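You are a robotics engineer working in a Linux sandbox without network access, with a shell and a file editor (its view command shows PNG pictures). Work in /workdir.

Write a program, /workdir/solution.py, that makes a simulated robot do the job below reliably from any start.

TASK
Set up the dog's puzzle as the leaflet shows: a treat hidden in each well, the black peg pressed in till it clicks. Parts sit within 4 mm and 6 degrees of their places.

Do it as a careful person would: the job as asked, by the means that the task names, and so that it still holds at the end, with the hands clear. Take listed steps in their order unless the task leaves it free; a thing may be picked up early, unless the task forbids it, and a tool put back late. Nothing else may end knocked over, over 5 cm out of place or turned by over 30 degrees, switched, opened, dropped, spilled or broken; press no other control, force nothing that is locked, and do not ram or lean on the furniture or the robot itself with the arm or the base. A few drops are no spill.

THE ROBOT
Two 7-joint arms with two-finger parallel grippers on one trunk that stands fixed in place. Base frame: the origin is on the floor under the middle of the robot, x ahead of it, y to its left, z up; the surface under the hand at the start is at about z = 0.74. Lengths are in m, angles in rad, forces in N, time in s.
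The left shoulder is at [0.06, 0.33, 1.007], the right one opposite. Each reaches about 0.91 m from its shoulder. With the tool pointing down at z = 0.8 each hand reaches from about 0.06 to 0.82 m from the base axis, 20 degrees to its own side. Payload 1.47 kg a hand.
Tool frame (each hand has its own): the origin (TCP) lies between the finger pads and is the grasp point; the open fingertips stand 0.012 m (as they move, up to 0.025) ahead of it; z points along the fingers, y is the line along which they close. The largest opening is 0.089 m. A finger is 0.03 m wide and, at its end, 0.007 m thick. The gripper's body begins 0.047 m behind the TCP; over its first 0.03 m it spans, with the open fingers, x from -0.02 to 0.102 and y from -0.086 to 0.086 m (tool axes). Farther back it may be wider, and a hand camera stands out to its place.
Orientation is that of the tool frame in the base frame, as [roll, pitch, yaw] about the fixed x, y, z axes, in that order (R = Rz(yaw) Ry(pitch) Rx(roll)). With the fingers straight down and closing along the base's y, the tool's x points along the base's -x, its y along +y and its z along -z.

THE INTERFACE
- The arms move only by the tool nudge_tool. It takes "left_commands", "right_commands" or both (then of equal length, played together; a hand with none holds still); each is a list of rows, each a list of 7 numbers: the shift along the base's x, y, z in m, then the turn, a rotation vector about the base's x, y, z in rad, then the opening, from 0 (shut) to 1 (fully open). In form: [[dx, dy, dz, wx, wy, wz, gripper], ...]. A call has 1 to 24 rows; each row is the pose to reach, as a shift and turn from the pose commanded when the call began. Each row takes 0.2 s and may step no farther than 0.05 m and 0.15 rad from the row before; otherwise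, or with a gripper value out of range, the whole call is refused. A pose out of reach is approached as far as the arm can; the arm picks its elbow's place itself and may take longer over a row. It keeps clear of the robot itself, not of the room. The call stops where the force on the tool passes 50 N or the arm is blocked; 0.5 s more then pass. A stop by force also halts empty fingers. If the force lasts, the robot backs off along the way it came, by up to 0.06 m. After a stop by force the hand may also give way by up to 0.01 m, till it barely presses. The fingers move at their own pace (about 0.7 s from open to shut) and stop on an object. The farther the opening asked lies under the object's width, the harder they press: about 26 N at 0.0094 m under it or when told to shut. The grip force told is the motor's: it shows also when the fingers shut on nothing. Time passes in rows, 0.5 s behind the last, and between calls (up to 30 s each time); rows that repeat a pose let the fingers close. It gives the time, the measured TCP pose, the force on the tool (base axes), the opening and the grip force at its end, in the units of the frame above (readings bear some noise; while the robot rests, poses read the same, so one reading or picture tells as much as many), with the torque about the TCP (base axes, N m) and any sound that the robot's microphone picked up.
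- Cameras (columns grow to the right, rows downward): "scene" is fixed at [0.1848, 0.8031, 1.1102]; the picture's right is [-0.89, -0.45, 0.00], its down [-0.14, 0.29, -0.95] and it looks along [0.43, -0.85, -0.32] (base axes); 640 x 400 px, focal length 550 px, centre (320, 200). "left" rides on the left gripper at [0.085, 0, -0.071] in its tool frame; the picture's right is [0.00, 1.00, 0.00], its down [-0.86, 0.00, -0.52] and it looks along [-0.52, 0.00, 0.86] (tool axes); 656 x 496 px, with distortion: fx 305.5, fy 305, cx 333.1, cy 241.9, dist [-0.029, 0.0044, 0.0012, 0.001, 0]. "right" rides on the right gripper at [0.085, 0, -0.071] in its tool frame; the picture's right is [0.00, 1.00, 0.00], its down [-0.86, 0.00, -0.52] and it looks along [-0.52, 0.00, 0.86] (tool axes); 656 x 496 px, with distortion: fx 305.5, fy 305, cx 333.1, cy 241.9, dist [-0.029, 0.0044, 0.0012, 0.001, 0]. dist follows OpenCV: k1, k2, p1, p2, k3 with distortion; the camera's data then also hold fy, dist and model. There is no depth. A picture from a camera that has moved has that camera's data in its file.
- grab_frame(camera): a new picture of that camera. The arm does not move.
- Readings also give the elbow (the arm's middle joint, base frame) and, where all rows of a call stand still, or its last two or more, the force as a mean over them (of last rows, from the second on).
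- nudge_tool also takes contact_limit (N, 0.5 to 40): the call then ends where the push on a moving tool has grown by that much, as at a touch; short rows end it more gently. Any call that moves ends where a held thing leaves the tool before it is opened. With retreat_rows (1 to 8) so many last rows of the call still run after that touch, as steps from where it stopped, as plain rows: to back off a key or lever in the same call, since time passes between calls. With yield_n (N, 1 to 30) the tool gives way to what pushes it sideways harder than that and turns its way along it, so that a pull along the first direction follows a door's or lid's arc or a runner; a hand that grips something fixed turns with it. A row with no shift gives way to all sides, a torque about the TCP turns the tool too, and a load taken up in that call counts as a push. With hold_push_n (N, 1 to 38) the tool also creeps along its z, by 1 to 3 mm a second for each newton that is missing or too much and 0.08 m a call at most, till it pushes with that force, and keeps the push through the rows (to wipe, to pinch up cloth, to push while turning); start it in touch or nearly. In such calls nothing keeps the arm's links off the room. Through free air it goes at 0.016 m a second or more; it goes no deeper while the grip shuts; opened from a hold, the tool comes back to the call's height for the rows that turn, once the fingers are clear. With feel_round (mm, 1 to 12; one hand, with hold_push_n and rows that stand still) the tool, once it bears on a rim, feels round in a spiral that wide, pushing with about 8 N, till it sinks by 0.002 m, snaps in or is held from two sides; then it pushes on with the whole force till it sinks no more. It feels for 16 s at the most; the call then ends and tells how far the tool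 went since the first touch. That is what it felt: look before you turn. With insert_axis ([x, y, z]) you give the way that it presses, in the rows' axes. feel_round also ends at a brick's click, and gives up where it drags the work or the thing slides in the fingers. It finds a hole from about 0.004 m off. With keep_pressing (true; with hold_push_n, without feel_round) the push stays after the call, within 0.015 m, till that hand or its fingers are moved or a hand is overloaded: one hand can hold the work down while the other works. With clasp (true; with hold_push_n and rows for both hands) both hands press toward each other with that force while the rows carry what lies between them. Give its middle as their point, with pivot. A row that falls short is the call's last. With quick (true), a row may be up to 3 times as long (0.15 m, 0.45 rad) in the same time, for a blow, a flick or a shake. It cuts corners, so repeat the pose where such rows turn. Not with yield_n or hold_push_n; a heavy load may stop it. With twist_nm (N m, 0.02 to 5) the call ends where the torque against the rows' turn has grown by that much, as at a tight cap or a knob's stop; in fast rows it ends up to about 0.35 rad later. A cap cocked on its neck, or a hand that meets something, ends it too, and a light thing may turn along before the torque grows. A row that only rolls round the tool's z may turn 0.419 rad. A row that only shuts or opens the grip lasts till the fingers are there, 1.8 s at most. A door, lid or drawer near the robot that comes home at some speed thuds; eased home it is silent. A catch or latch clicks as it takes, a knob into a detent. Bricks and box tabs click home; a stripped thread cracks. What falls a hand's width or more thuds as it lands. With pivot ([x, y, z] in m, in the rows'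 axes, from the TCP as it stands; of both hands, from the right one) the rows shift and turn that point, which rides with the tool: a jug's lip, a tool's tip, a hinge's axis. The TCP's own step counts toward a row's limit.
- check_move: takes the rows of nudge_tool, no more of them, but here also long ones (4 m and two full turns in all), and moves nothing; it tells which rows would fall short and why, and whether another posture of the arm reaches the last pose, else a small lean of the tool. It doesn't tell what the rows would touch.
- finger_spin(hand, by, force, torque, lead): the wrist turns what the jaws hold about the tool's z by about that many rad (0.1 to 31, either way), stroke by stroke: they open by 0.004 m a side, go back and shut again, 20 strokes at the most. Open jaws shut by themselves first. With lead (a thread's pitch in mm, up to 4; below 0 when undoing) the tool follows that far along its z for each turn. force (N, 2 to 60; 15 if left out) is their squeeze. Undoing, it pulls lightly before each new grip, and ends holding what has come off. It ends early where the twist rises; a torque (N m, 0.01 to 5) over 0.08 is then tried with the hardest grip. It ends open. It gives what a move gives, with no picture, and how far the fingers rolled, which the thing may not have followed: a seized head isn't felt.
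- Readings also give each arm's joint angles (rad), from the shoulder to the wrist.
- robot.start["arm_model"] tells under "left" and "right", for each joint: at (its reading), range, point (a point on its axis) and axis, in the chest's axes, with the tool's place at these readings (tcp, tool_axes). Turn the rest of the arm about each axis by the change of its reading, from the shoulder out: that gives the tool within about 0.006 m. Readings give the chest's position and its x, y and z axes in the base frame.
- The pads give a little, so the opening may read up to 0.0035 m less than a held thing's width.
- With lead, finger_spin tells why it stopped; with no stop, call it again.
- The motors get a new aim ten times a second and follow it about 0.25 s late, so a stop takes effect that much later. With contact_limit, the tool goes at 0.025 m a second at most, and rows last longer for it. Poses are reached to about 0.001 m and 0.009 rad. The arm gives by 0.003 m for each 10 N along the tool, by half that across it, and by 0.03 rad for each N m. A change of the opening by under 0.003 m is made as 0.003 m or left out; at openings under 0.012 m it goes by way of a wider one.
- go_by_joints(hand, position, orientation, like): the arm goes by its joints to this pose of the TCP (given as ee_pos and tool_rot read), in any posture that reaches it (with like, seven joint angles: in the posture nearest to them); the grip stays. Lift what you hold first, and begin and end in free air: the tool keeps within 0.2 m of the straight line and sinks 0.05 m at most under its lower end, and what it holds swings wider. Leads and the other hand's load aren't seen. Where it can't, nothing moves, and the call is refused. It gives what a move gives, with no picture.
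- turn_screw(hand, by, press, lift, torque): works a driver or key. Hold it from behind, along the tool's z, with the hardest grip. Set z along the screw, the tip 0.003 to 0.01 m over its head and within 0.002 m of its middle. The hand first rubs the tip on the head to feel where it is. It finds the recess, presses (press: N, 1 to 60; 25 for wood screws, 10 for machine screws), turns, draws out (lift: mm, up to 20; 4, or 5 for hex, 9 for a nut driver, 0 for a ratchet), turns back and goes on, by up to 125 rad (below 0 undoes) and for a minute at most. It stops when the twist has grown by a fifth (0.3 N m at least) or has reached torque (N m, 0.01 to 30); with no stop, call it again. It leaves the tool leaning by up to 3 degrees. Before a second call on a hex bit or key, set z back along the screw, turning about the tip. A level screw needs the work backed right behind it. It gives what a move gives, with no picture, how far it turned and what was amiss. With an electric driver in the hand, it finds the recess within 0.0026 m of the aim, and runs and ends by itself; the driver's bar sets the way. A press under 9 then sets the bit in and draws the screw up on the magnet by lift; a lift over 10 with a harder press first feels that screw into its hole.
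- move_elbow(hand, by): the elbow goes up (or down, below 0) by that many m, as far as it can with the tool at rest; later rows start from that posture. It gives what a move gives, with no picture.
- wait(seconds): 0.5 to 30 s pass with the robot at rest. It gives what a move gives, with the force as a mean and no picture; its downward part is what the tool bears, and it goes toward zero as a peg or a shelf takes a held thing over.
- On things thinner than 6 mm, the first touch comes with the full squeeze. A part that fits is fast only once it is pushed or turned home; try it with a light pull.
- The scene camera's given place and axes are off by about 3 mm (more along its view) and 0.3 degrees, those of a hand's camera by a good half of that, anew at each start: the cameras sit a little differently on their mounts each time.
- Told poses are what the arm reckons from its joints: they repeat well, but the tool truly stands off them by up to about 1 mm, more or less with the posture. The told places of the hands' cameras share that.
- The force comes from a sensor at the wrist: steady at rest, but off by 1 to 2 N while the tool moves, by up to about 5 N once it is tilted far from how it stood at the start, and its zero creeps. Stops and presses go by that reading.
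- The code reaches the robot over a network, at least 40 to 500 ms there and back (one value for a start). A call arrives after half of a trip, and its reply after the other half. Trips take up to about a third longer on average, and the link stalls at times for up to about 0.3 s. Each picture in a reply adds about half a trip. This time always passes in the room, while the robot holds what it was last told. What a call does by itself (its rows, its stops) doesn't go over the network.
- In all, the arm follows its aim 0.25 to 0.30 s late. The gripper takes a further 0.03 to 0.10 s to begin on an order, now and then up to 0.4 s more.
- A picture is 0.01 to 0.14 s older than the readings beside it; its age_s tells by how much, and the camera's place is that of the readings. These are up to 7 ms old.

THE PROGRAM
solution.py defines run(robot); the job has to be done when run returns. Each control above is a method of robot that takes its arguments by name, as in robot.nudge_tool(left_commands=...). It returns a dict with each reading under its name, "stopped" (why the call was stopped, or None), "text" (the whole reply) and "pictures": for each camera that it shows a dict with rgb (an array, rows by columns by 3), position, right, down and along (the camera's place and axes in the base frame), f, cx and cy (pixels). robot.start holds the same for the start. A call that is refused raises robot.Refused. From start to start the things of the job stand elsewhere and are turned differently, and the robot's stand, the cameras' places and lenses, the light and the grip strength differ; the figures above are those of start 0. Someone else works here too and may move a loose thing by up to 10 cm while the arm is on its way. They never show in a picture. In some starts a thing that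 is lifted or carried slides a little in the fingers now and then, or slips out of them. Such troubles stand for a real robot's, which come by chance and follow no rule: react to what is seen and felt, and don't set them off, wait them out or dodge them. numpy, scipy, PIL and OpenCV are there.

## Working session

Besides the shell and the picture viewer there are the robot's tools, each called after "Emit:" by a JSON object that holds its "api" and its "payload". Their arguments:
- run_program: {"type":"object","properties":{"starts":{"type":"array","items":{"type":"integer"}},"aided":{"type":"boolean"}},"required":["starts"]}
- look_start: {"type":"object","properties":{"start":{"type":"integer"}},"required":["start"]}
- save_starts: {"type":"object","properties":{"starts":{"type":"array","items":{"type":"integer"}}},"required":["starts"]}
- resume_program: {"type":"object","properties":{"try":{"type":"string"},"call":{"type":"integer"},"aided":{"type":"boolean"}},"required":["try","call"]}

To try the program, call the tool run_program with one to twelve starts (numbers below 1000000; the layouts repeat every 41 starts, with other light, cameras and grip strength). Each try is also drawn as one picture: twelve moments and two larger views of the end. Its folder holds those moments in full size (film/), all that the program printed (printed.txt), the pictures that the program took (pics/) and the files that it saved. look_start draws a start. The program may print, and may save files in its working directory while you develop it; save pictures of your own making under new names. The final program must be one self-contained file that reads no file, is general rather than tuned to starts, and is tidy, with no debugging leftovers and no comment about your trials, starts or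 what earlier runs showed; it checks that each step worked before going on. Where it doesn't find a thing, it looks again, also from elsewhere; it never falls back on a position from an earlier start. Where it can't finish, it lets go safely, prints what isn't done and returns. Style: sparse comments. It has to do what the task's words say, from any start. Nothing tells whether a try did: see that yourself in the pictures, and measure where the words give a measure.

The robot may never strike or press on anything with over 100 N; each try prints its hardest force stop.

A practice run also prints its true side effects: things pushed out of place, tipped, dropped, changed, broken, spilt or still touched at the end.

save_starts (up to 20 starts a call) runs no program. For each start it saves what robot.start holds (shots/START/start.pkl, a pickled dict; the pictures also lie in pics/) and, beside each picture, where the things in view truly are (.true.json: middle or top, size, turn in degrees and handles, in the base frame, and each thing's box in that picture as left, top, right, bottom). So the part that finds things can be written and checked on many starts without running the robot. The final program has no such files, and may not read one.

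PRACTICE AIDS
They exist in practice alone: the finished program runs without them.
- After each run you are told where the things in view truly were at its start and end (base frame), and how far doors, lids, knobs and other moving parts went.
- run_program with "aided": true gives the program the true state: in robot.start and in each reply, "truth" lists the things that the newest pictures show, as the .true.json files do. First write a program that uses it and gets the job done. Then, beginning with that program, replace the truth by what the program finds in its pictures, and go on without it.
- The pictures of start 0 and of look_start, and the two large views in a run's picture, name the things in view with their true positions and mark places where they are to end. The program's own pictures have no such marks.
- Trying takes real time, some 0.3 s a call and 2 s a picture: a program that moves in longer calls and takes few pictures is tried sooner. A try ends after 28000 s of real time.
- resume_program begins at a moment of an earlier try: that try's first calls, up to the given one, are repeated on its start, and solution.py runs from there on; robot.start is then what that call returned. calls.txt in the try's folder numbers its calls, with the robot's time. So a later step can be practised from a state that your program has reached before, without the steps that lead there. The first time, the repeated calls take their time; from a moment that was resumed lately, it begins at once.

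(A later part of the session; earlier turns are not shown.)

```bash
cd /workdir && cat src/c_search.py src/d_arm.py src/e_places.py
```

```text
def support(board, T, view):
    """The share of matching edges among those that fix the board along, or across, its length."""
    edges = view.edges(board, T, 3)
    misfit = view.misfit(edges, T)
    good = (abs(misfit) < 2) & (edges[:, 7] > 0.2)
    say = [(view.misfit(edges, T @ frame(step)) - misfit) ** 2 for step in MM * np.eye(3)[:2]]
    return min(weight[good].sum() / (weight.sum() + 10) for weight in say)


def calibrate(board, views):
    """Fits the camera's seat on its mount together with the board; returns the seat and the match."""
    spread = np.array([0.02, 0.02, 0, 0, 0, 0.2, 0.002, 0.002, 0.003, 0.003, 0.003, 0.003])
    x = np.zeros(12)

    def pose(x):
        return levelled(board.T) @ frame(x[:3], x[3:6])

    def residuals(x):
        seat = frame(x[6:9], x[9:])
        return np.concatenate([v.misfit(e, pose(x), inverse(v.told @ seat)) for v, e in zip(views, edges)])

    for reach in (12, 8, 5, 3, 3):
        edges = [view.edges(board, pose(x), reach) for view in views]
        weights = np.concatenate([e[:, 7] for e in edges])
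        x = robust_step(residuals, x, spread, 0.2 * weights, reach / 4)
        for view in views:
            view.remount(x[6:])
    return x[6:], min(np.mean((abs(v.misfit(e, pose(x))) < 1.5) & (e[:, 7] > 0.25)) if len(e) else 0
                      for v, e in zip(views, edges))


# ---------------------------------------------------------------- finding things

def spot_board(view):
    """The board's likeliest pose by its three coloured rings, as (score, pose)."""
    cell = 0.003
    x, y = np.meshgrid(np.arange(0.15, 0.95, cell), np.arange(-0.6, 0.6, cell), indexing="ij")
    uv = view.project(np.stack([x, y, 0 * x + TABLE_Z + FLOOR * MM], -1))
    r = np.hypot(*np.mgrid[-15:16, -15:16]) * cell / MM
    ring, around = abs(r - 31) < 3, (abs(r - 22) < 3) | (abs(r - 40) < 3)
    kernel = (ring / ring.sum() - around / around.sum()).astype(np.float32)
    match = {c: cv2.filter2D(view.sample(view.colour(c) * ~view.hidden, uv), -1, kernel) for c in ROUND_WELLS}
    best, found = 0.0, None
    for yaw in np.radians(np.arange(0, 360, 2.0)):
        turn = frame(w=UP * yaw)[:2, :2]
        total = sum(np.roll(match[c], -np.round(turn @ at * MM / cell).astype(int), (0, 1))
                    for c, at in ROUND_WELLS.items())
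        k = np.unravel_index(total.argmax(), total.shape)
        if total[k] > best:
            best, found = total[k], frame((x[k], y[k], TABLE_Z), UP * yaw)
    return best, found


def spot_leaflet(views):
    """The leaflet's pose from the white rim of its lower half, or None."""
    rim = [(6, y, 0, -1) for y in np.linspace(-195, 195, 14)]
    rim += [(s, 202 * k, k, 0) for s in np.linspace(15, 150, 10) for k in (-1, 1)]
    s, y, sideways, upward = np.array(rim).T
    inner = MM * np.c_[0.5 * s, y, 0.87 * s]
    outer = inner + 22 * MM * np.c_[0.5 * upward, sideways, 0.87 * upward]
    feet = np.array([(x, y, TABLE_Z) for x in np.arange(0.7, 1.0, 0.007) for y in np.arange(-0.4, 0.4, 0.01)])
    best, found = 8, None
    for yaw in np.radians(np.arange(-21, 22, 3.0)):
        total = np.zeros(len(feet))
        for view in views:
            a, b = (view.project(feet[:, None] + apply(frame(w=UP * yaw), P)) for P in (inner, outer))
            paper = view.colour("paper")
            total += (view.free(a) * view.free(b) * (view.sample(paper, a) - view.sample(paper, b))).sum(1)
        if total.max() > best:
            best, found = total.max(), frame(feet[total.argmax()], UP * yaw)
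    return found


def resting(thing, turn):
    """The thing's pose, so turned, on a level surface at z = 0 with its middle over the origin."""
    T = frame(-apply(turn, thing.middle)) @ turn
    T[2, 3] -= apply(T, thing.points)[:, 2].min()
    return T


def leaning(towards, by):
    return frame(w=UP * towards) @ frame(w=(0, by, 0))


def resting_poses(thing):
    around = np.arange({"peg": 8, "slider": 4, "lid": 1}.get(thing.kind, 2)) * PI / 4
    return [resting(thing, leaning(yaw, PEG_LEAN if thing.kind == "peg" else 0)) for yaw in around]


def overlap(thing, T, views):
    """How well the thing's silhouettes and the patches of its colour there agree, from 0 to 1."""
    common = either = 0
    for view in views:
        inside, near = (view.mask(thing.solid(T), grow) & ~view.hidden for grow in (0, 5))
        colour = view.colour(thing.colour)
        common, either = common + colour[inside].sum(), either + inside.sum() + colour[near & ~inside].sum()
    return common / max(either, 60)


def in_sight(thing, T, view):
    return view.free(view.project(apply(T, thing.points))).mean()


def patches(view, colour, thinnest):
    """Size and middle, in pixels, of the colour's patches that are at least so thick."""
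    mask = ((view.colour(colour) > 0.5) & ~view.hidden).astype(np.uint8)
    mask = cv2.morphologyEx(mask, cv2.MORPH_CLOSE, np.ones((3, 3)))
    thin = int(thinnest * view.scale) | 1
    mask = cv2.morphologyEx(mask, cv2.MORPH_OPEN, cv2.getStructuringElement(cv2.MORPH_ELLIPSE, (thin, thin)))
    _, _, stats, middles = cv2.connectedComponentsWithStats(mask)
    return [(area, uv) for area, uv in zip(stats[1:, 4], middles[1:]) if area >= 25]


def glimpses(thing, view, level, thinnest=0.0):
    """Places, so many mm over the table, where a patch has the thing's colour and about its size, with the patch's area."""
    lying = resting_poses(thing)[0]
    height = apply(lying, thing.points)[:, 2].mean()
    for area, uv in patches(view, thing.colour, thinnest):
        there = frame(view.on_plane(uv, TABLE_Z + level * MM + height)[0] - height * UP)
        if on_table(there[:3, 3]) and 0.35 < area / max(view.mask(thing.solid(there @ lying)).sum(), 1) < 2.6:
            yield there, area


def spot(thing, view):
    """Poses at which the picture shows such a thing resting on the table, as (score, pose), best first."""
    found = []
    for there, area in glimpses(thing, view, DISH_FLOOR if thing.kind == "treat" else 0):
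        reach = int(np.clip(0.2 * np.sqrt(area), 4, 14))
        score, T = best_fit(thing, [there @ T for T in resting_poses(thing)], [view], FLAT, (reach, reach, 4, 3))
        found.append((score * in_sight(thing, T, view), T))
    return sorted((pair for pair in found if pair[0] > 0.3), key=lambda pair: -pair[0])


def carve(thing, views, near):
    """Likely poses of a thing near a point, however it is turned: they fill what has its colour in all pictures."""
    cells = grid(*[(-90, 90)] * 3, [61] * 3)
    shown = 1.0 * (near[2] + cells[:, 2] > TABLE_Z)
    for view in views:
        uv = view.project(near + cells).reshape(61, -1, 2)
        shown *= np.where(view.free(uv), 0.1 + 0.9 * view.sample(view.colour(thing.colour), uv), 0.5).ravel()
    places = np.argsort(-gaussian_filter(shown.reshape(61, 61, 61), 2).ravel() * (norm(cells) < 0.05))[:400]
    body = grid(*zip(thing.points.min(0) / MM, thing.points.max(0) / MM), [9] * 3)
    body = body[np.any([Delaunay(piece).find_simplex(body) >= 0 for piece in thing.pieces], 0)]
    found = []
    for turn in Rotation.random(800, np.random.default_rng(0)).as_rotvec():
        T = frame(w=turn) @ frame(-body.mean(0))
        filled = shown[places[:, None] + np.round(apply(T, body) / 0.003).astype(int) @ (61 * 61, 61, 1)].mean(1)
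        found.append((filled.max(), frame(near + cells[places[filled.argmax()]]) @ T))
    poses, found = [], [T for _, T in sorted(found, key=lambda pair: -pair[0])[:120]]
    for T in sorted(found, key=lambda T: -overlap(thing, T, views)):
        if len(poses) < 6 and all(T[:3, 2] @ other[:3, 2] < 0.94 for other in poses):
            poses.append(T)
    return poses + [T @ frame(w=UP * PI / 2) for T in poses if thing.kind == "slider"]


def best_fit(thing, starts, views, spread, reaches):
    """The best of the fits that don't sink into the table, as (score, pose)."""
    best = (0.0, starts[0])
    for start in starts:
        T, share = fit(thing, start, views, spread, reaches)
        if share > max(best[0], 0.2) and apply(T, thing.points)[:, 2].min() > TABLE_Z - 0.005:
            best = max(best, (share * overlap(thing, T, views), T), key=lambda pair: pair[0])
    return best


def squares(view, T, span):
    """How well an even, sharp-edged square like a treat's top shows at each mm of a plane: scores, yaws, places."""
    x, y = np.mgrid[-span[0] - 12:span[0] + 13, -span[1] - 12:span[1] + 13]
    places = MM * np.stack([x, y, 0 * x], -1)
    image = np.log(view.sample(view.rgb, view.project(apply(T, places))) + 0.04)
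    u, v = np.mgrid[-12:13, -12:13]
    yaws, sides = np.arange(60) * PI / 30, []
    for yaw in yaws:
        out, along = u * np.cos(yaw) + v * np.sin(yaw), v * np.cos(yaw) - u * np.sin(yaw)
        inner, outer = (np.maximum(1 - abs(out - d), 0) * (abs(along) < 5.5) for d in (7, 9.8))
        sides.append(norm(cv2.filter2D(image, -1, inner / inner.sum() - outer / outer.sum())))
    weakest = np.array(sides).reshape(4, 15, *x.shape).min(0)
    mean, power = (cv2.blur(image ** n, (11, 11)) for n in (1, 2))
    scores = weakest.max(0) - np.sqrt(np.maximum(power - mean ** 2, 0).sum(-1))
    return [result[12:-12, 12:-12] for result in (scores, yaws[weakest.argmax(0)], places)]


def on_table(p):
    return 0.2 < p[0] < 1.03 and -0.68 < p[1] < 0.6


# ---------------------------------------------------------------- room to move

GRIPPER_BODY = np.vstack([grid((-24, 24), (-50, 50), (-45, -45), (3, 5, 1)),
                          grid((-55, -55), (-25, 25), (-116, -72), (1, 3, 3)),
                          grid((72, 108), (-20, 20), (-95, -57), (3, 3, 2)),
                          lathe((40, -135), (45, -190), (50, -240), sides=10)])


def hand_points(opening):
    """Points on the fingers' ends, and on the bulk of the hand behind them."""
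    w, t = opening / 2 / MM, fingertip(opening) / MM
    tips = np.vstack([grid((-15, 15), (w, w + 7), (t, t), (7, 3, 1)),
                      grid((-15, 15), (w, w + 7), (t - 30, t - 5), (2, 2, 6)),
                      grid((-10, 10), (w + 14, w + 14), (t - 35, t - 7), (3, 1, 4))])
    links = np.vstack([grid((-15, 15), (w + 18, w + 18), (t - 43, t - 43), (2, 1, 1)),
                       grid((-7, 7), (w + 42, w + 42), (t - 58, t - 58), (2, 1, 1))])
    return np.vstack([tips, tips * (1, -1, 1)]), np.vstack([links, links * (1, -1, 1), GRIPPER_BODY])


class Heights:
    """Height maps of everything on the table: true to size, and with a safety margin."""
    CELL, ORIGIN, SIZE = 0.0015, np.array([-0.3, -0.95]), (1000, 1270)

    def __init__(self, things):
        self.fine = np.full(self.SIZE, TABLE_Z, np.float32)
        pieces = []
        for thing in things:
            if thing.kind == "leaflet":
                pieces += [apply(thing.T, box((0.5 * s - 8, 190), (-216, 216), (0, 0.87 * s + 9)))
                           for s in range(0, 301, 10)]
            else:
                pieces += thing.solid()
        pieces += [box((1070, 1300), (-1000, 1000), (0, 3000)), box((-300, 1300), (-1000, -720), (0, 3000))]
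        for piece in sorted(pieces, key=lambda P: P[:, 2].max()):
            corners = np.round((piece[:, 1::-1] - self.ORIGIN[::-1]) / self.CELL * 8).astype(np.int32)
            cv2.fillConvexPoly(self.fine, cv2.convexHull(corners), float(piece[:, 2].max()), cv2.LINE_8, 3)
        self.wide = cv2.dilate(self.fine, cv2.getStructuringElement(cv2.MORPH_ELLIPSE, (15, 15)))

    def under(self, P, wide=False):
        i = np.clip(np.round((P[..., :2] - self.ORIGIN) / self.CELL).astype(int), 0, np.array(self.SIZE) - 1)
        return (self.wide if wide else self.fine)[i[..., 0], i[..., 1]]

    def gap(self, P, wide=False):
        return (P[..., 2] - self.under(P, wide)).min(-1)


def line(a, b, count):
    """Poses from just after a up to b, for whole batches: (n, count, 6)."""
    a, b = np.broadcast_arrays(np.atleast_2d(a), np.atleast_2d(b))
    return a[:, None] + (b - a)[:, None] * (np.arange(1, count + 1) / count)[:, None]


def raised(pose, by):
    return pose + np.multiply.outer(by, (0, 0, 1, 0, 0, 0))


# ---------------------------------------------------------------- one arm

class Arm:
    def __init__(self, robot, side):
        self.robot, self.side = robot, side
        model, chest = robot.start["arm_model"][side], np.array(robot.start["chest position"])
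        self.zero, self.range = np.array(model["at"]), np.array(model["range"])
        self.points, self.tcp = np.array(model["point"]) + chest, np.array(model["tcp"]) + chest
        self.axes = np.array(model["axis"]) / norm(np.array(model["axis"]))[:, None]
        self.tool_axes = np.array(model["tool_axes"]).T
        self.skew = np.cross(np.eye(3), self.axes[:, None])
        self.shoulder = self.points[0]
        self.mount, self.grey, self.other = np.zeros(6), None, None
        self.widest = robot.start[side + "_opening"]
        self.width = self.widest
        self.read(robot.start)
        self.aim, self.parked_q = self.tool, self.q
        self.load, self.held = None, None

    def read(self, reply):
        self.reply = reply
        self.tool = frame(reply[self.side + "_ee_pos"])
        self.tool[:3, :3] = Rotation.from_euler("xyz", reply[self.side + "_tool_rot"]).as_matrix()
        self.q = np.array(reply[self.side + "_joint angles"])
        self.opening, self.force = reply[self.side + "_opening"], np.array(reply[self.side + "_force"])
        usual = heading(self.tool[:3, 3] - self.shoulder) + self.q[6] * np.sign(self.axes[6, 2])
        yaw = usual + wrap(heading(self.tool[:3, 1]) + PI / 2 - usual)
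        self.pose = np.r_[self.tool[:3, 3], yaw, np.arctan2(self.tool[2, 0], -self.tool[2, 2]),
                          -np.arcsin(self.tool[2, 1])]

    def unwound(self, poses):
        """The same poses, with the yaw at which the wrist is least wound up."""
        poses = np.array(poses, float)
        outward = heading(poses[..., :3] - self.shoulder)
        poses[..., 3] = outward + wrap(poses[..., 3] - outward)
        return poses

    def kinematics(self, q):
        R, t = np.tile(np.eye(3), (len(q), 1, 1)), np.zeros((len(q), 3))
        points, axes = [], []
        for angle, point, axis, K in zip((q - self.zero).T, self.points, self.axes, self.skew):
            points.append(R @ point + t)
            axes.append(R @ axis)
            R = R @ (np.eye(3) + np.sin(angle)[:, None, None] * K + (1 - np.cos(angle))[:, None, None] * (K @ K))
            t = points[-1] - R @ point
        return R @ self.tcp + t, R @ self.tool_axes, np.stack(points, 1), np.stack(axes, 1)

    def solve(self, q, poses, rounds=2, level=0.0):
        """Least joint motion to the poses, as the robot does it; level draws the elbow upright."""
        goal = tool_axes(poses)
        for _ in range(rounds):
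            p, R, points, axes = self.kinematics(q)
            miss = np.c_[poses[:, :3] - p, np.cross(R, goal, axis=1).sum(2) / 2]
            J = np.concatenate([np.cross(axes, p[:, None] - points), axes], 2)
            pull = np.zeros_like(q)
            pull[:, 2] = -level * q[:, 2]
            wanted = (miss - (pull[:, None] @ J)[:, 0])[..., None]
            step = J @ np.linalg.solve(J.transpose(0, 2, 1) @ J + 1e-5 * np.eye(6), wanted)
            q = q + np.clip(pull + step[..., 0], -0.5, 0.5)
        return q

    def skeleton(self, q):
        p, _, points, _ = self.kinematics(q)
        elbow, wrist, flange = points[:, 3], points[:, 4], points[:, 6]
        return np.stack([elbow, (2 * elbow + wrist) / 3, (elbow + 2 * wrist) / 3, wrist,
                         (wrist + flange) / 2, flange, (flange + p) / 2, p], 1)

    def rehearse(self, q, paths, heights, opening):
        """Cost of each path of a batch (infinite where it can't be done), and the joints at its end."""
        q = np.array(np.broadcast_to(q, (len(paths), 7)))
        cost, strain = np.zeros(len(paths)), np.zeros(len(paths))
        tips, bulk = hand_points(opening)
        neighbour = self.other.skeleton(self.other.parked_q[None])[0]

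        def margins(q):
            return np.c_[q[:, 5] - 0.2, q[:, 3] - 0.56, 2.98 - q[:, 3],
                         np.minimum(q - self.range[:, 0], self.range[:, 1] - q)[:, [0, 1, 2, 4, 6]] - 0.1]

        least = np.minimum(margins(q) - 0.03, 0)
        for k in range(paths.shape[1]):
            live = np.flatnonzero(np.isfinite(cost))
            if not len(live):
                break
            poses, before = paths[live, k], q[live]
            q[live] = now = self.solve(before, poses)
            bones, axes = self.skeleton(now), tool_axes(poses).transpose(0, 2, 1)
            fine, coarse = poses[:, None, :3] + tips @ axes, poses[:, None, :3] + bulk @ axes
            room = margins(now)
            ok = ((room > least[live]).all(1) & (norm(bones[:, -1] - poses[:, :3]) < 0.003)
                  & (heights.gap(fine) > 0.0008) & (heights.gap(coarse, True) > 0.008)
                  & (heights.gap(bones[:, :4], True) > 0.08)
                  & (norm(bones[:, :, None] - neighbour).min((1, 2)) > 0.2))
            tight = np.maximum(1 - room / (0.3, 0.3, 0.2, 0.3, 0.3, 0.3, 0.3, 0.6), 0).sum(1)
            tight += 0.5 * (heights.gap(fine, True) < 0) + 0.5 * (heights.gap(coarse, True) < 0.02)
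            strain[live] = np.maximum(strain[live], tight)
            cost[live] += np.where(ok, 0.1 * abs(now - before) @ (1, 1, 2, 1, 2, 1, 1), np.inf)
        return cost + strain, q

    def nudge(self, tools, **options):
        turn = self.aim[:3, :3].T
        rows = [[*(T[:3, 3] - self.aim[:3, 3]), *Rotation.from_matrix(T[:3, :3] @ turn).as_rotvec(),
                 self.width / self.widest] for T in tools]
        reply = self.robot.nudge_tool(**{self.side + "_commands": np.array(rows).tolist()}, **options)
        self.read(reply)
        self.other.read(reply)
        slack = inverse(tools[-1]) @ self.tool
        turned = Rotation.from_matrix(slack[:3, :3]).as_rotvec()
        arrived = not reply["stopped"] and norm(slack[:3, 3]) < 0.004 and norm(turned) < 0.03
        self.aim = tools[-1] @ frame(0.3 * slack[:3, 3], 0.3 * turned) if arrived else self.tool
        return arrived

    def follow(self, path, step=0.03, **options):
        """Moves through the poses; tells whether the tool got to the last."""
        path = np.vstack([self.pose, path])
        legs = np.diff(path, axis=0)
        along = np.r_[0, np.cumsum(np.maximum(norm(legs[:, :3]) / step, norm(legs[:, 3:]) / 0.125) + 1e-9)]
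        marks = np.linspace(0, along[-1], int(np.ceil(along[-1])) + 1)[1:]
        tools = [tool_frame(pose) for pose in np.stack([np.interp(marks, along, column) for column in path.T], 1)]
        tools.append(tools[-1])
        chunks = np.array_split(np.array(tools), -(-len(tools) // 24))
        return all(self.nudge(chunk, **options) for chunk in chunks)

    def move(self, path, step=0.03, **options):
        if not self.follow(path, step, **options):
            raise Trouble("the %s hand was held up" % self.side)

    def rise(self, by):
        """Goes straight up, slowly at first."""
        self.follow([raised(self.pose, by)], 0.012)

    def grip(self, width):
        self.width = min(width, self.widest)
        self.nudge([self.aim] * 2)

    def push(self, force, rows, **options):
        """Bears straight down for a while; tells whether that made a sound."""
        self.nudge([self.aim] * rows, hold_push_n=force, insert_axis=[0, 0, -1], **options)
        self.aim = self.tool
        return bool(self.reply.get("heard"))

    def look(self, reply=None):
        picture = (reply or self.robot.grab_frame(camera=self.side))["pictures"][self.side]
        view = View(picture, self.tool, self.opening, self.mount, self.grey)
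        self.grey = view.grey
        return view

    def swing_to(self, pose):
        """Goes by the joints to the pose, with the elbow upright; a wide swing is made only well above the table."""
        outward, sense = heading(pose[:3] - self.shoulder), np.sign(self.axes[0, 2])
        seed = np.array([[sense * outward, 0.2, 0, 1.8, 0, 1.14, sense * (outward - pose[3])]])
        like = self.solve(seed, pose[None], 30, 0.3)[0]
        sound = (abs(like) < (2, 1.9, 0.3, 3, 2, 3, 2.9)).all() and like[5] > 0.3
        if sound and (min(pose[2], self.pose[2]) > TABLE_Z + 0.22 or abs(like - self.q).max() < 1.0):
            angles = Rotation.from_matrix(tool_axes(pose)).as_euler("xyz")
            try:
                self.read(self.robot.go_by_joints(hand=self.side, position=pose[:3].tolist(),
                                                  orientation=angles.tolist(), like=like.tolist()))
                self.aim = self.tool
            except self.robot.Refused:
                pass


# ---------------------------------------------------------------- grasps and places

CARRY = 0.08
# Per kind, in mm: the grip point's height on the thing, its width there, the opening to come with,
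# and the height on the thing that the fingers must stay above.
GRIPS = {"treat": (12.5, 17, 30, 6.5), "slider": (28, 21, 42, 16), "lid": (33, 21, 44, 16), "peg": (45, 23, 38, -99)}
GENTLE = 0.0125     # the opening to ask for on a treat, which is brittle
TILTS = (0, 0.18, 0.35, 0.5, 0.62, 0.74, 0.84, 0.93)


def grip_point(thing, T=None):
    return apply(thing.T if T is None else T, UP * GRIPS[thing.kind][0] * MM)


def grasps(thing, heights, yaw=0.0):
    """Tool poses that take the thing by its knob, head or upper half."""
    if thing.kind == "treat":
        square = heading(thing.T[:3, 0]) + np.arange(4) * PI / 2
        poses = deepest(thing, heights, square, TILTS[:4])
        for askew in (0, 0.2, 0.4, 0.6, 0.78):
            if not len(poses):
                poses = np.vstack([deepest(thing, heights, np.r_[square - askew, square + askew], TILTS[:5], aside)
                                   for aside in MM * np.array([0, -4, 4, -8, 8, -11, 11])])
        return poses
    if lean(thing.T) < 0.1:
        yaws = yaw + np.arange(24) * PI / 12
        stretched = [deepest(thing, heights, yaws, [TILTS[-2]], aside) for aside in (-0.002, 0.003)]
        return np.vstack([deepest(thing, heights, yaws, TILTS), *stretched])
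    poses = []
    for roll in (0, -0.14, 0.14, -0.26, 0.26):      # about the thing's own axis, for more reach
        askew = np.arcsin(np.clip(np.tan(roll) / np.tan(lean(thing.T)), -1, 1))
        yaws = heading(thing.T[:3, 2]) + np.array([askew, PI - askew])
        poses.append(deepest(thing, heights, yaws, TILTS + (-0.18, -0.35, -0.5), roll=roll))
    return np.vstack(poses)


def deepest(thing, heights, yaws, tilts, aside=None, roll=0.0):
    """For each yaw and tilt the deepest grasp that there is room for, if any; aside is off the pads' middle."""
    _, width, opening, floor = np.array(GRIPS[thing.kind]) * MM
    poses = np.array([[(0, 0, 0, yaw, tilt, roll)] * 12 for tilt in tilts for yaw in yaws], float)
    axes, tilt = tool_axes(poses), poses[..., 4]
    inward = np.linspace(0.012, 0.003 if lean(thing.T) > 0.1 else 0.001, 12) + 0 * tilt
    aside = np.clip(-0.02 * tilt, -0.008, 0.008) if aside is None else aside + 0 * tilt
    on_pad = np.stack([aside, 0 * tilt, fingertip(width) - inward], -1)
    poses[..., :3] = grip_point(thing) - (axes @ on_pad[..., None])[..., 0]
    tips, bulk = (poses[..., None, :3] + np.vstack(points) @ axes.swapaxes(-1, -2)
                  for points in zip(hand_points(width), hand_points(opening)))
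    own = apply(inverse(thing.T), tips)
    room = ((heights.gap(tips) > 0.002) & (heights.gap(bulk, True) > 0.009)
            & ((own[..., 2] > floor) | (norm(own[..., :2]) > 0.04)).all(-1))
    return poses[np.arange(len(poses)), room.argmax(1)][room.any(1)]


class Place:
    """A pose to set a thing down in, given in the board's frame or else the base's."""

    def __init__(self, T, board=None, period=None, cost=0.0):
        self.T, self.board, self.period, self.cost = T, board, period, cost

    def pose(self):
        return self.board.T @ self.T if self.board else self.T

    def tools(self, thing, held, near=None):
        """Tool poses that put the thing there, or the one nearest to a yaw; held is its pose in the tool's frame."""
        T, axis = self.pose(), held[:3, 2]
        level = np.array([0, 0, 0, 0, np.arctan2(axis[0], -axis[2]), -np.arcsin(axis[1])])
        if lean(T) > 0.1:
            yaws, tilts = heading(T[:3, 2]) + np.array([0, PI]), wrap(level[4] + lean(T) * np.array([-1, 1]))
        elif self.period:
            yaws = heading(T[:3, 0]) - heading(tool_axes(level) @ held[:3, 0]) + np.arange(0, 6.2, self.period)
            tilts = level[4]
        else:
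            yaws, tilts = (near or 0) + np.arange(18) * PI / 9, level[4]
        poses = np.tile(level, (len(yaws), 1))
        poses[:, 3], poses[:, 4] = (near or 0) + wrap(yaws - (near or 0)), tilts
        poses[:, :3] = T[:3, 3] - tool_axes(poses) @ held[:3, 3]
        if not self.board:
            poses[:, 2] = TABLE_Z - lowest(thing, held, poses)
        return poses if near is None else poses[abs(poses[:, 3] - near).argmin()]


def lowest(thing, held, poses):
    """Height of the held thing's lowest point over the TCP."""
    return (tool_axes(poses)[..., 2, :] @ apply(held, thing.points).T).min(-1)


def on_board(at, z):
    return frame(MM * np.array([*at, z]))


# The sliders end a little deeper than their wells' middles, which leaves the peg room.
SLIDER_HOMES = {c: on_board((x, CHANNEL_Y), FLOOR) for c, x in zip(CHANNEL_WELLS, (-110.3, -59.6, -8.8))}
LID_HOMES = {c: on_board(at, FLOOR - 7) for c, at in ROUND_WELLS.items()}
# A treat is let go where the fingers stay clear of the board and of the channel's lips.
TREAT_DROPS = {c: on_board(at, FLOOR + (3 if c in CHANNEL_WELLS else -3)) for c, at in WELLS.items()}
PEG_DROP = on_board(PEG_HOLE, FLOOR - 8)


def cruise(start, ends, height):
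    """Paths that rise to the height, cross over and come down to the ends."""
    start, ends = np.broadcast_arrays(np.atleast_2d(start), np.atleast_2d(ends))
    a, b = (raised(pose, np.maximum(height - pose[:, 2], 0)) for pose in (start, ends))
    return np.concatenate([line(start, a, 2), line(a, b, 18), line(b, ends, 3)], 1)


def variants(paths, shoulder):
    """Crossings as they are, with less tilt in their middle to spare the wrist, and drawn in to spare the reach."""
    eased, drawn = paths.copy(), paths.copy()
    middle = np.sin(np.arange(1, 19) * PI / 18)
    eased[:, 2:20, 4] *= 1 - 0.85 * middle ** 2
    drawn[:, 2:20, :2] += 0.2 * middle[:, None] * (shoulder[:2] - paths[:, 2:20, :2])
    return np.concatenate([paths, eased, drawn])
```

```bash
cd /workdir && cat src/f_scene.py src/g_motion.py
```

```text
# ---------------------------------------------------------------- what is where

SURE = {"treat": 0.4, "slider": 0.45, "lid": 0.5, "peg": 0.3, "block": 0.5}
# How far a thing may shift and turn in the fingers, along and about the tool's axes.
PLAY = {"slider": (0.003, 0.001, 0.003, 0.03, 0.04, 0.03), "lid": (0.003, 0.001, 0.003, 0.03, 0.04, 0.03),
        "peg": (0.0015, 0.0007, 0.0015, 0.02, 0.015, 0.02)}


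def new_treat():
    return Thing("treat", "treat", "brown")


def in_channel(pose):
    """Whether a slider at this pose on the board lies in the channel, which then sets its height and turn."""
    x, y, z = pose[:3, 3] / MM
    square = lean(pose) < 0.1 and abs(wrap(heading(pose[:3, 0]), PI)) < 0.2
    return z < FLOOR + 6 and (abs(y - CHANNEL_Y) < 12 if x < 65 else square and abs(y - CHANNEL_Y) < 6)


class Scene:
    def __init__(self):
        self.board = Thing("board", "board", "timber")
        self.leaflet = Thing("leaflet", "leaflet", "paper")
        self.block = Thing("peg block", "block", "brown")
        self.peg = Thing("peg", "peg", "black")
        self.sliders = {c: Thing(c + " slider", "slider", c) for c in CHANNEL_WELLS}
        self.lids = {c: Thing(c + " lid", "lid", c) for c in ROUND_WELLS}
        self.parts = [*self.sliders.values(), *self.lids.values(), self.peg]
        self.treats, self.dish = [], []
        self.riding = {}        # what lies on the board, with its pose there

    def things(self, *but):
        every = [self.board, self.leaflet, self.block, *self.parts, *self.treats]
        return [thing for thing in every if thing.T is not None and thing not in but]

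    def heights(self, *but):
        return Heights(self.things(*but))

    def solids(self, *but):
        return [piece for thing in self.things(*but) for piece in thing.solid()]

    def look(self, arm):
        view = arm.look()
        if self.board.T is not None:
            view.wood = view.mask(self.board.solid())
        return view

    def point(self, at, z):
        return apply(self.board.T, MM * np.array([*at, z]))

    def over_board(self, p):
        return (abs(apply(inverse(self.board.T), p)[:2]) < (0.15, 0.095)).all()

    def lookalikes(self, thing):
        """The pieces of other things that have this one's colour."""
        if thing.kind == "lid":
            return [apply(self.board.T, piece) for piece in ring_pieces(ROUND_WELLS[thing.colour])]
        return self.solids(thing, self.leaflet, *self.parts) if thing.kind == "treat" else []

    def isolate(self, thing, view, T):
        """The picture without the things that may hide part of this one or be taken for it."""
        eye, middle = view.T[:3, 3], apply(T, thing.middle)
        pieces = [piece for piece in self.solids(thing, self.board, self.leaflet)
                  if norm(piece.mean(0) - eye) < norm(middle - eye)]
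        if self.over_board(middle) and lean(T) < 0.1 and T[2, 3] < TABLE_Z + (FLOOR + 4) * MM:
            pieces += [apply(self.board.T, rail) for rail in RAILS]
        return view.without(pieces + self.lookalikes(thing))

    def record(self, thing, T):
        thing.T, thing.missing = T, False
        self.riding.pop(thing, None)
        if self.over_board(thing.centre):
            pose = inverse(self.board.T) @ T
            if thing.kind == "slider" and in_channel(pose):
                pose = on_board((pose[0, 3] / MM, CHANNEL_Y), FLOOR)
            self.riding[thing], thing.T = pose, self.board.T @ pose

    def set_board(self, T):
        self.board.T = T
        for thing, pose in self.riding.items():
            thing.T = T @ pose

    def track_board(self, view):
        view = view.without(self.solids(self.board, self.leaflet))
        spread = (0.004, 0.004, 0.0007, 0.001, 0.001, 0.02)
        T = fit(self.board, levelled(self.board.T), [view], spread, (10, 6, 3, 3))[0]
        moved = norm(T[:2, 3] - self.board.T[:2, 3]) > 0.002
        self.board.missing = support(self.board, T, view) < (0.42 if moved else 0.25)
        if not self.board.missing:
            self.set_board(T)
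        return not self.board.missing

    def seek_board(self, view):
        score, T = spot_board(view)
        if score > 0.6:
            self.set_board(T)
        return score > 0.6 and self.track_board(view)

    def check_board(self, view):
        if not self.track_board(view):
            raise Trouble("the board is not where it was")

    def note(self, view, but=None):
        """Records the loose things that the picture shows on the table."""
        table = view.without(self.solids(self.block, *self.parts, *self.treats))
        for thing in self.parts + [self.block]:
            if thing in self.riding or thing is but:
                continue
            for score, T in spot(thing, table)[:1]:
                moved = thing.T is not None and 0.01 < norm(apply(T, thing.middle) - thing.centre) < 0.13
                if score > thing.score or (moved and score > SURE[thing.kind] + 0.15):
                    thing.score, thing.T = score, T
        table = view.without(self.solids(*self.treats))
        for treat in [treat for treat in self.treats if treat is not but and treat not in self.riding]:
            if in_sight(treat, treat.T, table) == 1 and overlap(treat, treat.T, [table]) < 0.1:
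                self.treats.remove(treat)
        for score, T in spot(new_treat(), table):
            same = [treat for treat in self.treats if norm(treat.T[:2, 3] - T[:2, 3]) < 0.018]
            if not same and score > 0.5:
                same = [new_treat()]
                self.treats += same
            if same and score > same[0].score:
                same[0].score, same[0].T = score, T

    def note_stray(self, views):
        """Records a treat on the board, where only its shape and height tell it from the wood."""
        ground, best = Heights([self.board, *self.riding]), (0.1, None)
        browns = [cv2.blur(view.colour("brown") * ~view.without(self.solids(self.board, *self.parts)).hidden, (11, 11))
                  for view in views]
        for level in (FLOOR, 39, 46):
            top = self.board.T @ on_board((0, 0), level + TREAT_HEIGHT)
            scores, yaws, (places, *_) = zip(*(squares(view, top, (150, 95)) for view in views))
            P = apply(top, places)
            scores = np.array(scores) * [view.sample(brown, view.project(P)) > 0.7 for view, brown in zip(views, browns)]
            agreed = np.median(scores, 0) * (abs(ground.under(P) + TREAT_HEIGHT * MM - top[2, 3]) < 0.008)
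            i, j = np.unravel_index(agreed.argmax(), agreed.shape)
            if agreed[i, j] > best[0]:
                yaw = yaws[scores[:, i, j].argmax()][i, j]
                best = (agreed[i, j], top @ frame(places[i, j] - TREAT_HEIGHT * MM * UP, UP * yaw))
        if best[1] is not None:
            self.treats.append(new_treat())
            self.record(self.treats[-1], best[1])

    def holds_treat(self, view, colour):
        plane = self.board.T @ on_board(WELLS[colour], WELL_FLOOR + TREAT_HEIGHT)
        scores, _, places = squares(view, plane, (7, 7))
        return scores[norm(places) < 0.0072].max() > 0.19

    def lid_shows(self, view, lid):
        """Whether the lid's colour fills its place and nothing but its ring around that."""
        solid, at = lid.solid(self.board.T @ LID_HOMES[lid.colour]), ROUND_WELLS[lid.colour]
        shown = ~view.without(self.solids(lid, self.board, self.leaflet)).hidden
        inside = view.mask(solid) & shown
        ring, around = (apply(self.board.T, lathe((r, FLOOR), at=at)) for r in (34, 50))
        beside = view.mask([around]) & ~view.mask(solid + [ring], 4) & shown
        colour = view.colour(lid.colour)
        return colour[inside].sum() - 3 * colour[beside].sum() > 0.6 * inside.sum() > 100

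    def sight(self, thing, view):
        """Measures a thing that should show in the picture; tells whether it does."""
        if thing.kind == "treat" and thing in self.riding:
            top = frame(UP * TREAT_HEIGHT * MM)
            scores, yaws, places = squares(view, thing.T @ top, (8, 8))
            k = np.unravel_index(scores.argmax(), scores.shape)
            seen, T = scores[k] > 0.1, thing.T @ frame(places[k], UP * yaws[k])
        else:
            about = frame(thing.centre)
            turn = 0 if thing in self.riding else {"slider": PI / 2, "peg": PI, "treat": PI / 4}.get(thing.kind, 0)
            starts = [about @ frame(w=UP * by) @ inverse(about) @ thing.T for by in {0, turn}]
            score, T = best_fit(thing, starts, [self.isolate(thing, view, thing.T)], FLAT, (12, 8, 5, 3, 3))
            seen = score > SURE[thing.kind]
        if seen:
            self.record(thing, T)
        thing.missing = not seen
        return seen

    def measure(self, thing, near, views):
        """Measures a thing that lies near a point, however it is turned; tells whether it is there."""
        starts = carve(thing, [view.without(self.lookalikes(thing)) for view in views], near)
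        middle, reaches = apply(starts[0], thing.middle), (16, 12, 8, 5, 3, 3)
        views = [self.isolate(thing, view, starts[0]) for view in views]
        below = frame((*middle[:2], Heights([self.board]).under(middle)))
        score, level = best_fit(thing, [below] + [below @ T for T in resting_poses(thing)], views, LEVEL, reaches)
        better, askew = best_fit(thing, starts + [level], views, LOOSE, reaches[1:])
        on_bare_table = apply(askew, thing.points)[:, 2].min() < TABLE_Z + 0.002 and score > 0.6
        score, T = (better, askew) if better > score + (0.25 if on_bare_table else 0.08) else (score, level)
        if score > SURE[thing.kind]:
            self.record(thing, T)
            thing.score = 1.0
        return score > SURE[thing.kind]

    def sight_load(self, arm, view):
        """Measures how the held thing sits in the fingers."""
        thing = arm.load
        if thing.kind not in PLAY:
            return
        about = view.tool @ frame(grip_point(thing, arm.held))
        looks = Thing("peg", "peg", "dark") if thing.kind == "peg" else thing     # it mirrors the wood's colour
        T, share = fit(looks, view.tool @ arm.held, [view.without(self.lookalikes(thing))], PLAY[thing.kind],
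                       (14, 10, 6, 4, 3, 2), about)
        if share > 0.45:
            arm.held = inverse(view.tool) @ T
        thing.T = arm.tool @ arm.held

    def offset(self, thing, home):
        """A thing's shift from a pose on the board, in the board's axes."""
        return (inverse(self.board.T @ home) @ thing.T)[:3, 3]


# ---------------------------------------------------------------- getting about

class Mover(Scene):
    def __init__(self, robot):
        super().__init__()
        self.robot = robot
        self.left, self.right = self.arms = Arm(robot, "left"), Arm(robot, "right")
        self.left.other, self.right.other = self.right, self.left
        self.random, self.setbacks = np.random.default_rng(0), 0

    def by_nearness(self, point):
        return sorted(self.arms, key=lambda arm: norm(point - arm.shoulder))

    def route(self, arm, ends, height, heights, opening, q=None, start=None, then=None):
        """Rehearses crossings to the ends and the paths that follow them; returns costs, paths and joints."""
        direct = cruise(arm.pose if start is None else start, ends, height)
        q = np.broadcast_to(arm.q if q is None else q, (len(direct), 7))
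        paths = variants(direct, arm.shoulder)
        whole = paths if then is None else np.concatenate([paths, np.concatenate([then] * 3)], 1)
        cost, q = arm.rehearse(np.concatenate([q] * 3), whole, heights, opening)
        best = cost.reshape(3, -1).argmin(0) * len(direct) + np.arange(len(direct))
        # After a setback, other ways than the cheapest get their turn.
        variety = 0.4 * min(max(self.setbacks - 1, 0), 3) * self.random.random(len(best))
        return cost[best] + variety, paths[best], q[best]

    def go(self, arm, ends, extra=0.0):
        """Takes the empty hand to the cheapest of the ends."""
        cost, paths, _ = self.route(arm, arm.unwound(ends), TABLE_Z + 0.12, self.heights(), arm.width)
        if not np.isfinite(cost).any():
            raise Trouble("the %s hand found no way" % arm.side)
        arm.move(paths[(cost + extra).argmin()], 0.04)
        if abs(arm.q[2]) > 0.45:
            arm.swing_to(arm.pose)

    def park(self, arm):
        aside = np.array([0.36, 0.46 * np.sign(arm.shoulder[1]), 1.0])
        if norm(arm.pose[:3] - aside) > 0.01:
            try:
                self.go(arm, [(*aside, yaw, 0, 0) for yaw in np.linspace(-1.5, 1.5, 7)])
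            except Trouble:
                arm.rise(max(aside[2] - arm.pose[2], 0))
                arm.swing_to(np.r_[aside, 0, 0, 0])
            arm.parked_q = arm.q
        if norm(arm.pose[:3] - aside) > 0.01:
            raise Trouble("the %s hand could not get out of the way" % arm.side)

    def view_of(self, arm, point, distance, turn=None, slant=0.0):
        """A picture of the point, about so far slanted from above and so turned from the arm's outward direction."""
        self.park(arm.other)
        outward = heading(np.array(point) - arm.shoulder)
        turns, insistence = np.r_[np.linspace(-2, 2, 9), turn or 0], 0.2 if turn is None else 3
        ends = np.array([(0, 0, 0, outward + by, tilt, 0) for by in turns for tilt in (-0.25, 0, 0.2, 0.4, 0.6, 0.8)])
        angle = CAMERA_PITCH - 0.13
        sight = tool_axes(ends) @ (-np.sin(angle), 0, np.cos(angle))
        ends[:, :3] = point - distance * sight - tool_axes(ends) @ CAMERA
        blocked = self.heights().gap(point - np.linspace(0.025, 0.1, 16)[:, None] * sight[:, None]) < 0
        arm.width = arm.widest
        astray = insistence * abs(ends[:, 3] - outward - turns[-1])
        self.go(arm, ends, 3 * abs(ends[:, 4] + slant - angle) + 3 * blocked + astray)
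        return self.look(arm)

    def approaches(self, arm, thing, heights, shift=None):
        """Grasps, with the cost, path and joints of getting over each and of lifting or shifting from there."""
        poses = arm.unwound(grasps(thing, heights))
        if not len(poses):
            return poses, np.zeros(0), None, None
        overs = raised(poses, 0.05)
        ends = poses if shift is None else poses + np.r_[shift, 0, 0, 0]
        then = np.concatenate([line(overs, poses, 4), line(poses, ends, 1 if shift is None else 8),
                               line(ends, raised(ends, 0.05), 1)], 1)
        cost, paths, joints = self.route(arm, overs, TABLE_Z + 0.11, heights, GRIPS[thing.kind][2] * MM, then=then)
        return poses, cost + abs(poses[:, 4:]) @ (1.5, 6), paths, joints

    def deliveries(self, arm, thing, places, starts, joints, helds, heights):
        """Ways from the starts to the places, as (cost, start's index, place, path), cheapest first."""
        ways = [(i, place, end) for i, held in enumerate(helds) for place in places
                for end in arm.unwound(place.tools(thing, held)) if abs(end[4]) < 1.0]
        if not ways:
            return []
        index, owners, ends = zip(*ways)
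        index, ends = np.array(index), np.array(ends)
        height = np.array([TABLE_Z + CARRY - lowest(thing, helds[i], line(starts[i], end, 4)[0]).min()
                           for i, _, end in ways])
        cost, paths, _ = self.route(arm, ends, height, heights, (GRIPS[thing.kind][1] + 6) * MM,
                                    joints[index], starts[index])
        cost += 1.5 * abs(ends[:, 4]) + [place.cost for place in owners]
        if thing.kind == "peg":
            cost += 3 * (ends[:, 4] > 0.6)      # from above, the head hides the shaft
        return [(cost[k], index[k], owners[k], paths[k]) for k in np.argsort(cost) if np.isfinite(cost[k])]

    def plan(self, thing, places, arms=None):
        """The best way to bring the thing to one of the places: cost, arm, path to the thing and grasp."""
        heights, best = self.heights(thing), (np.inf, None, None, None)
        for arm in arms or self.by_nearness(thing.centre):
            if best[0] < 3:
                break
            poses, cost, paths, joints = self.approaches(arm, thing, heights)
            order = np.argsort(cost)[:np.isfinite(cost).sum()]
            for first in range(0, len(order), 12):
                some = order[first:first + 12]
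                if cost[some[0]] + 0.8 > best[0]:
                    break
                helds = [inverse(tool_frame(pose)) @ thing.T for pose in poses[some]]
                for more, k, _, _ in self.deliveries(arm, thing, places, paths[some, -1], joints[some], helds, heights):
                    if more + cost[some[k]] < best[0]:
                        best = (more + cost[some[k]], arm, paths[some[k]], poses[some[k]])
        return best

    def free_spots(self, thing, arm):
        """Clear places on the table, handiest for the arm first."""
        heights, ring = self.heights(thing), lathe((0, 0), (25, 0), (50, 0), (70, 0), sides=16)
        spots = np.array([(x, y, TABLE_Z) for x in np.arange(0.3, 0.8, 0.03) for y in np.arange(-0.54, 0.5, 0.03)])
        clear = heights.gap(spots[:, None] + ring, True) > -0.001
        for point in self.dish:
            clear &= norm(spots[:, :2] - point[:2]) > 0.11
        spots = spots[clear]
        handy = norm(spots[:, :2] - arm.shoulder[:2] * (1, 0.8) - (0.47, 0))
        chosen = []
        for spot_at in spots[np.argsort(handy)]:
            if all(norm(spot_at - other) > 0.1 for other in chosen):
                chosen.append(spot_at)
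        return chosen[:3]

    def stages(self, thing, place):
        """Places on the table from which the thing can be brought to its place, at the cost of that."""
        was, stages = thing.T, []
        around = np.arange(12) * PI / 6
        for arm in self.by_nearness(thing.centre):
            for spot_at in self.free_spots(thing, arm):
                for turn in [leaning(yaw, PEG_LEAN) for yaw in around] if thing.kind == "peg" else [np.eye(4)]:
                    thing.T = frame(spot_at) @ resting(thing, turn)
                    stages.append(Place(thing.T, cost=self.plan(thing, [place], [arm])[0]))
                    if thing.kind in ("lid", "slider") and lean(was) > 1:
                        # Let go at a slant, it falls back on its foot.
                        stages += [Place(thing.T @ leaning(yaw, 0.75), cost=stages[-1].cost) for yaw in around]
                thing.T = was
                if thing.kind == "peg" and min(stage.cost for stage in stages) < 5:
                    return [stage for stage in stages if np.isfinite(stage.cost)]
        return [stage for stage in stages if np.isfinite(stage.cost)]
```

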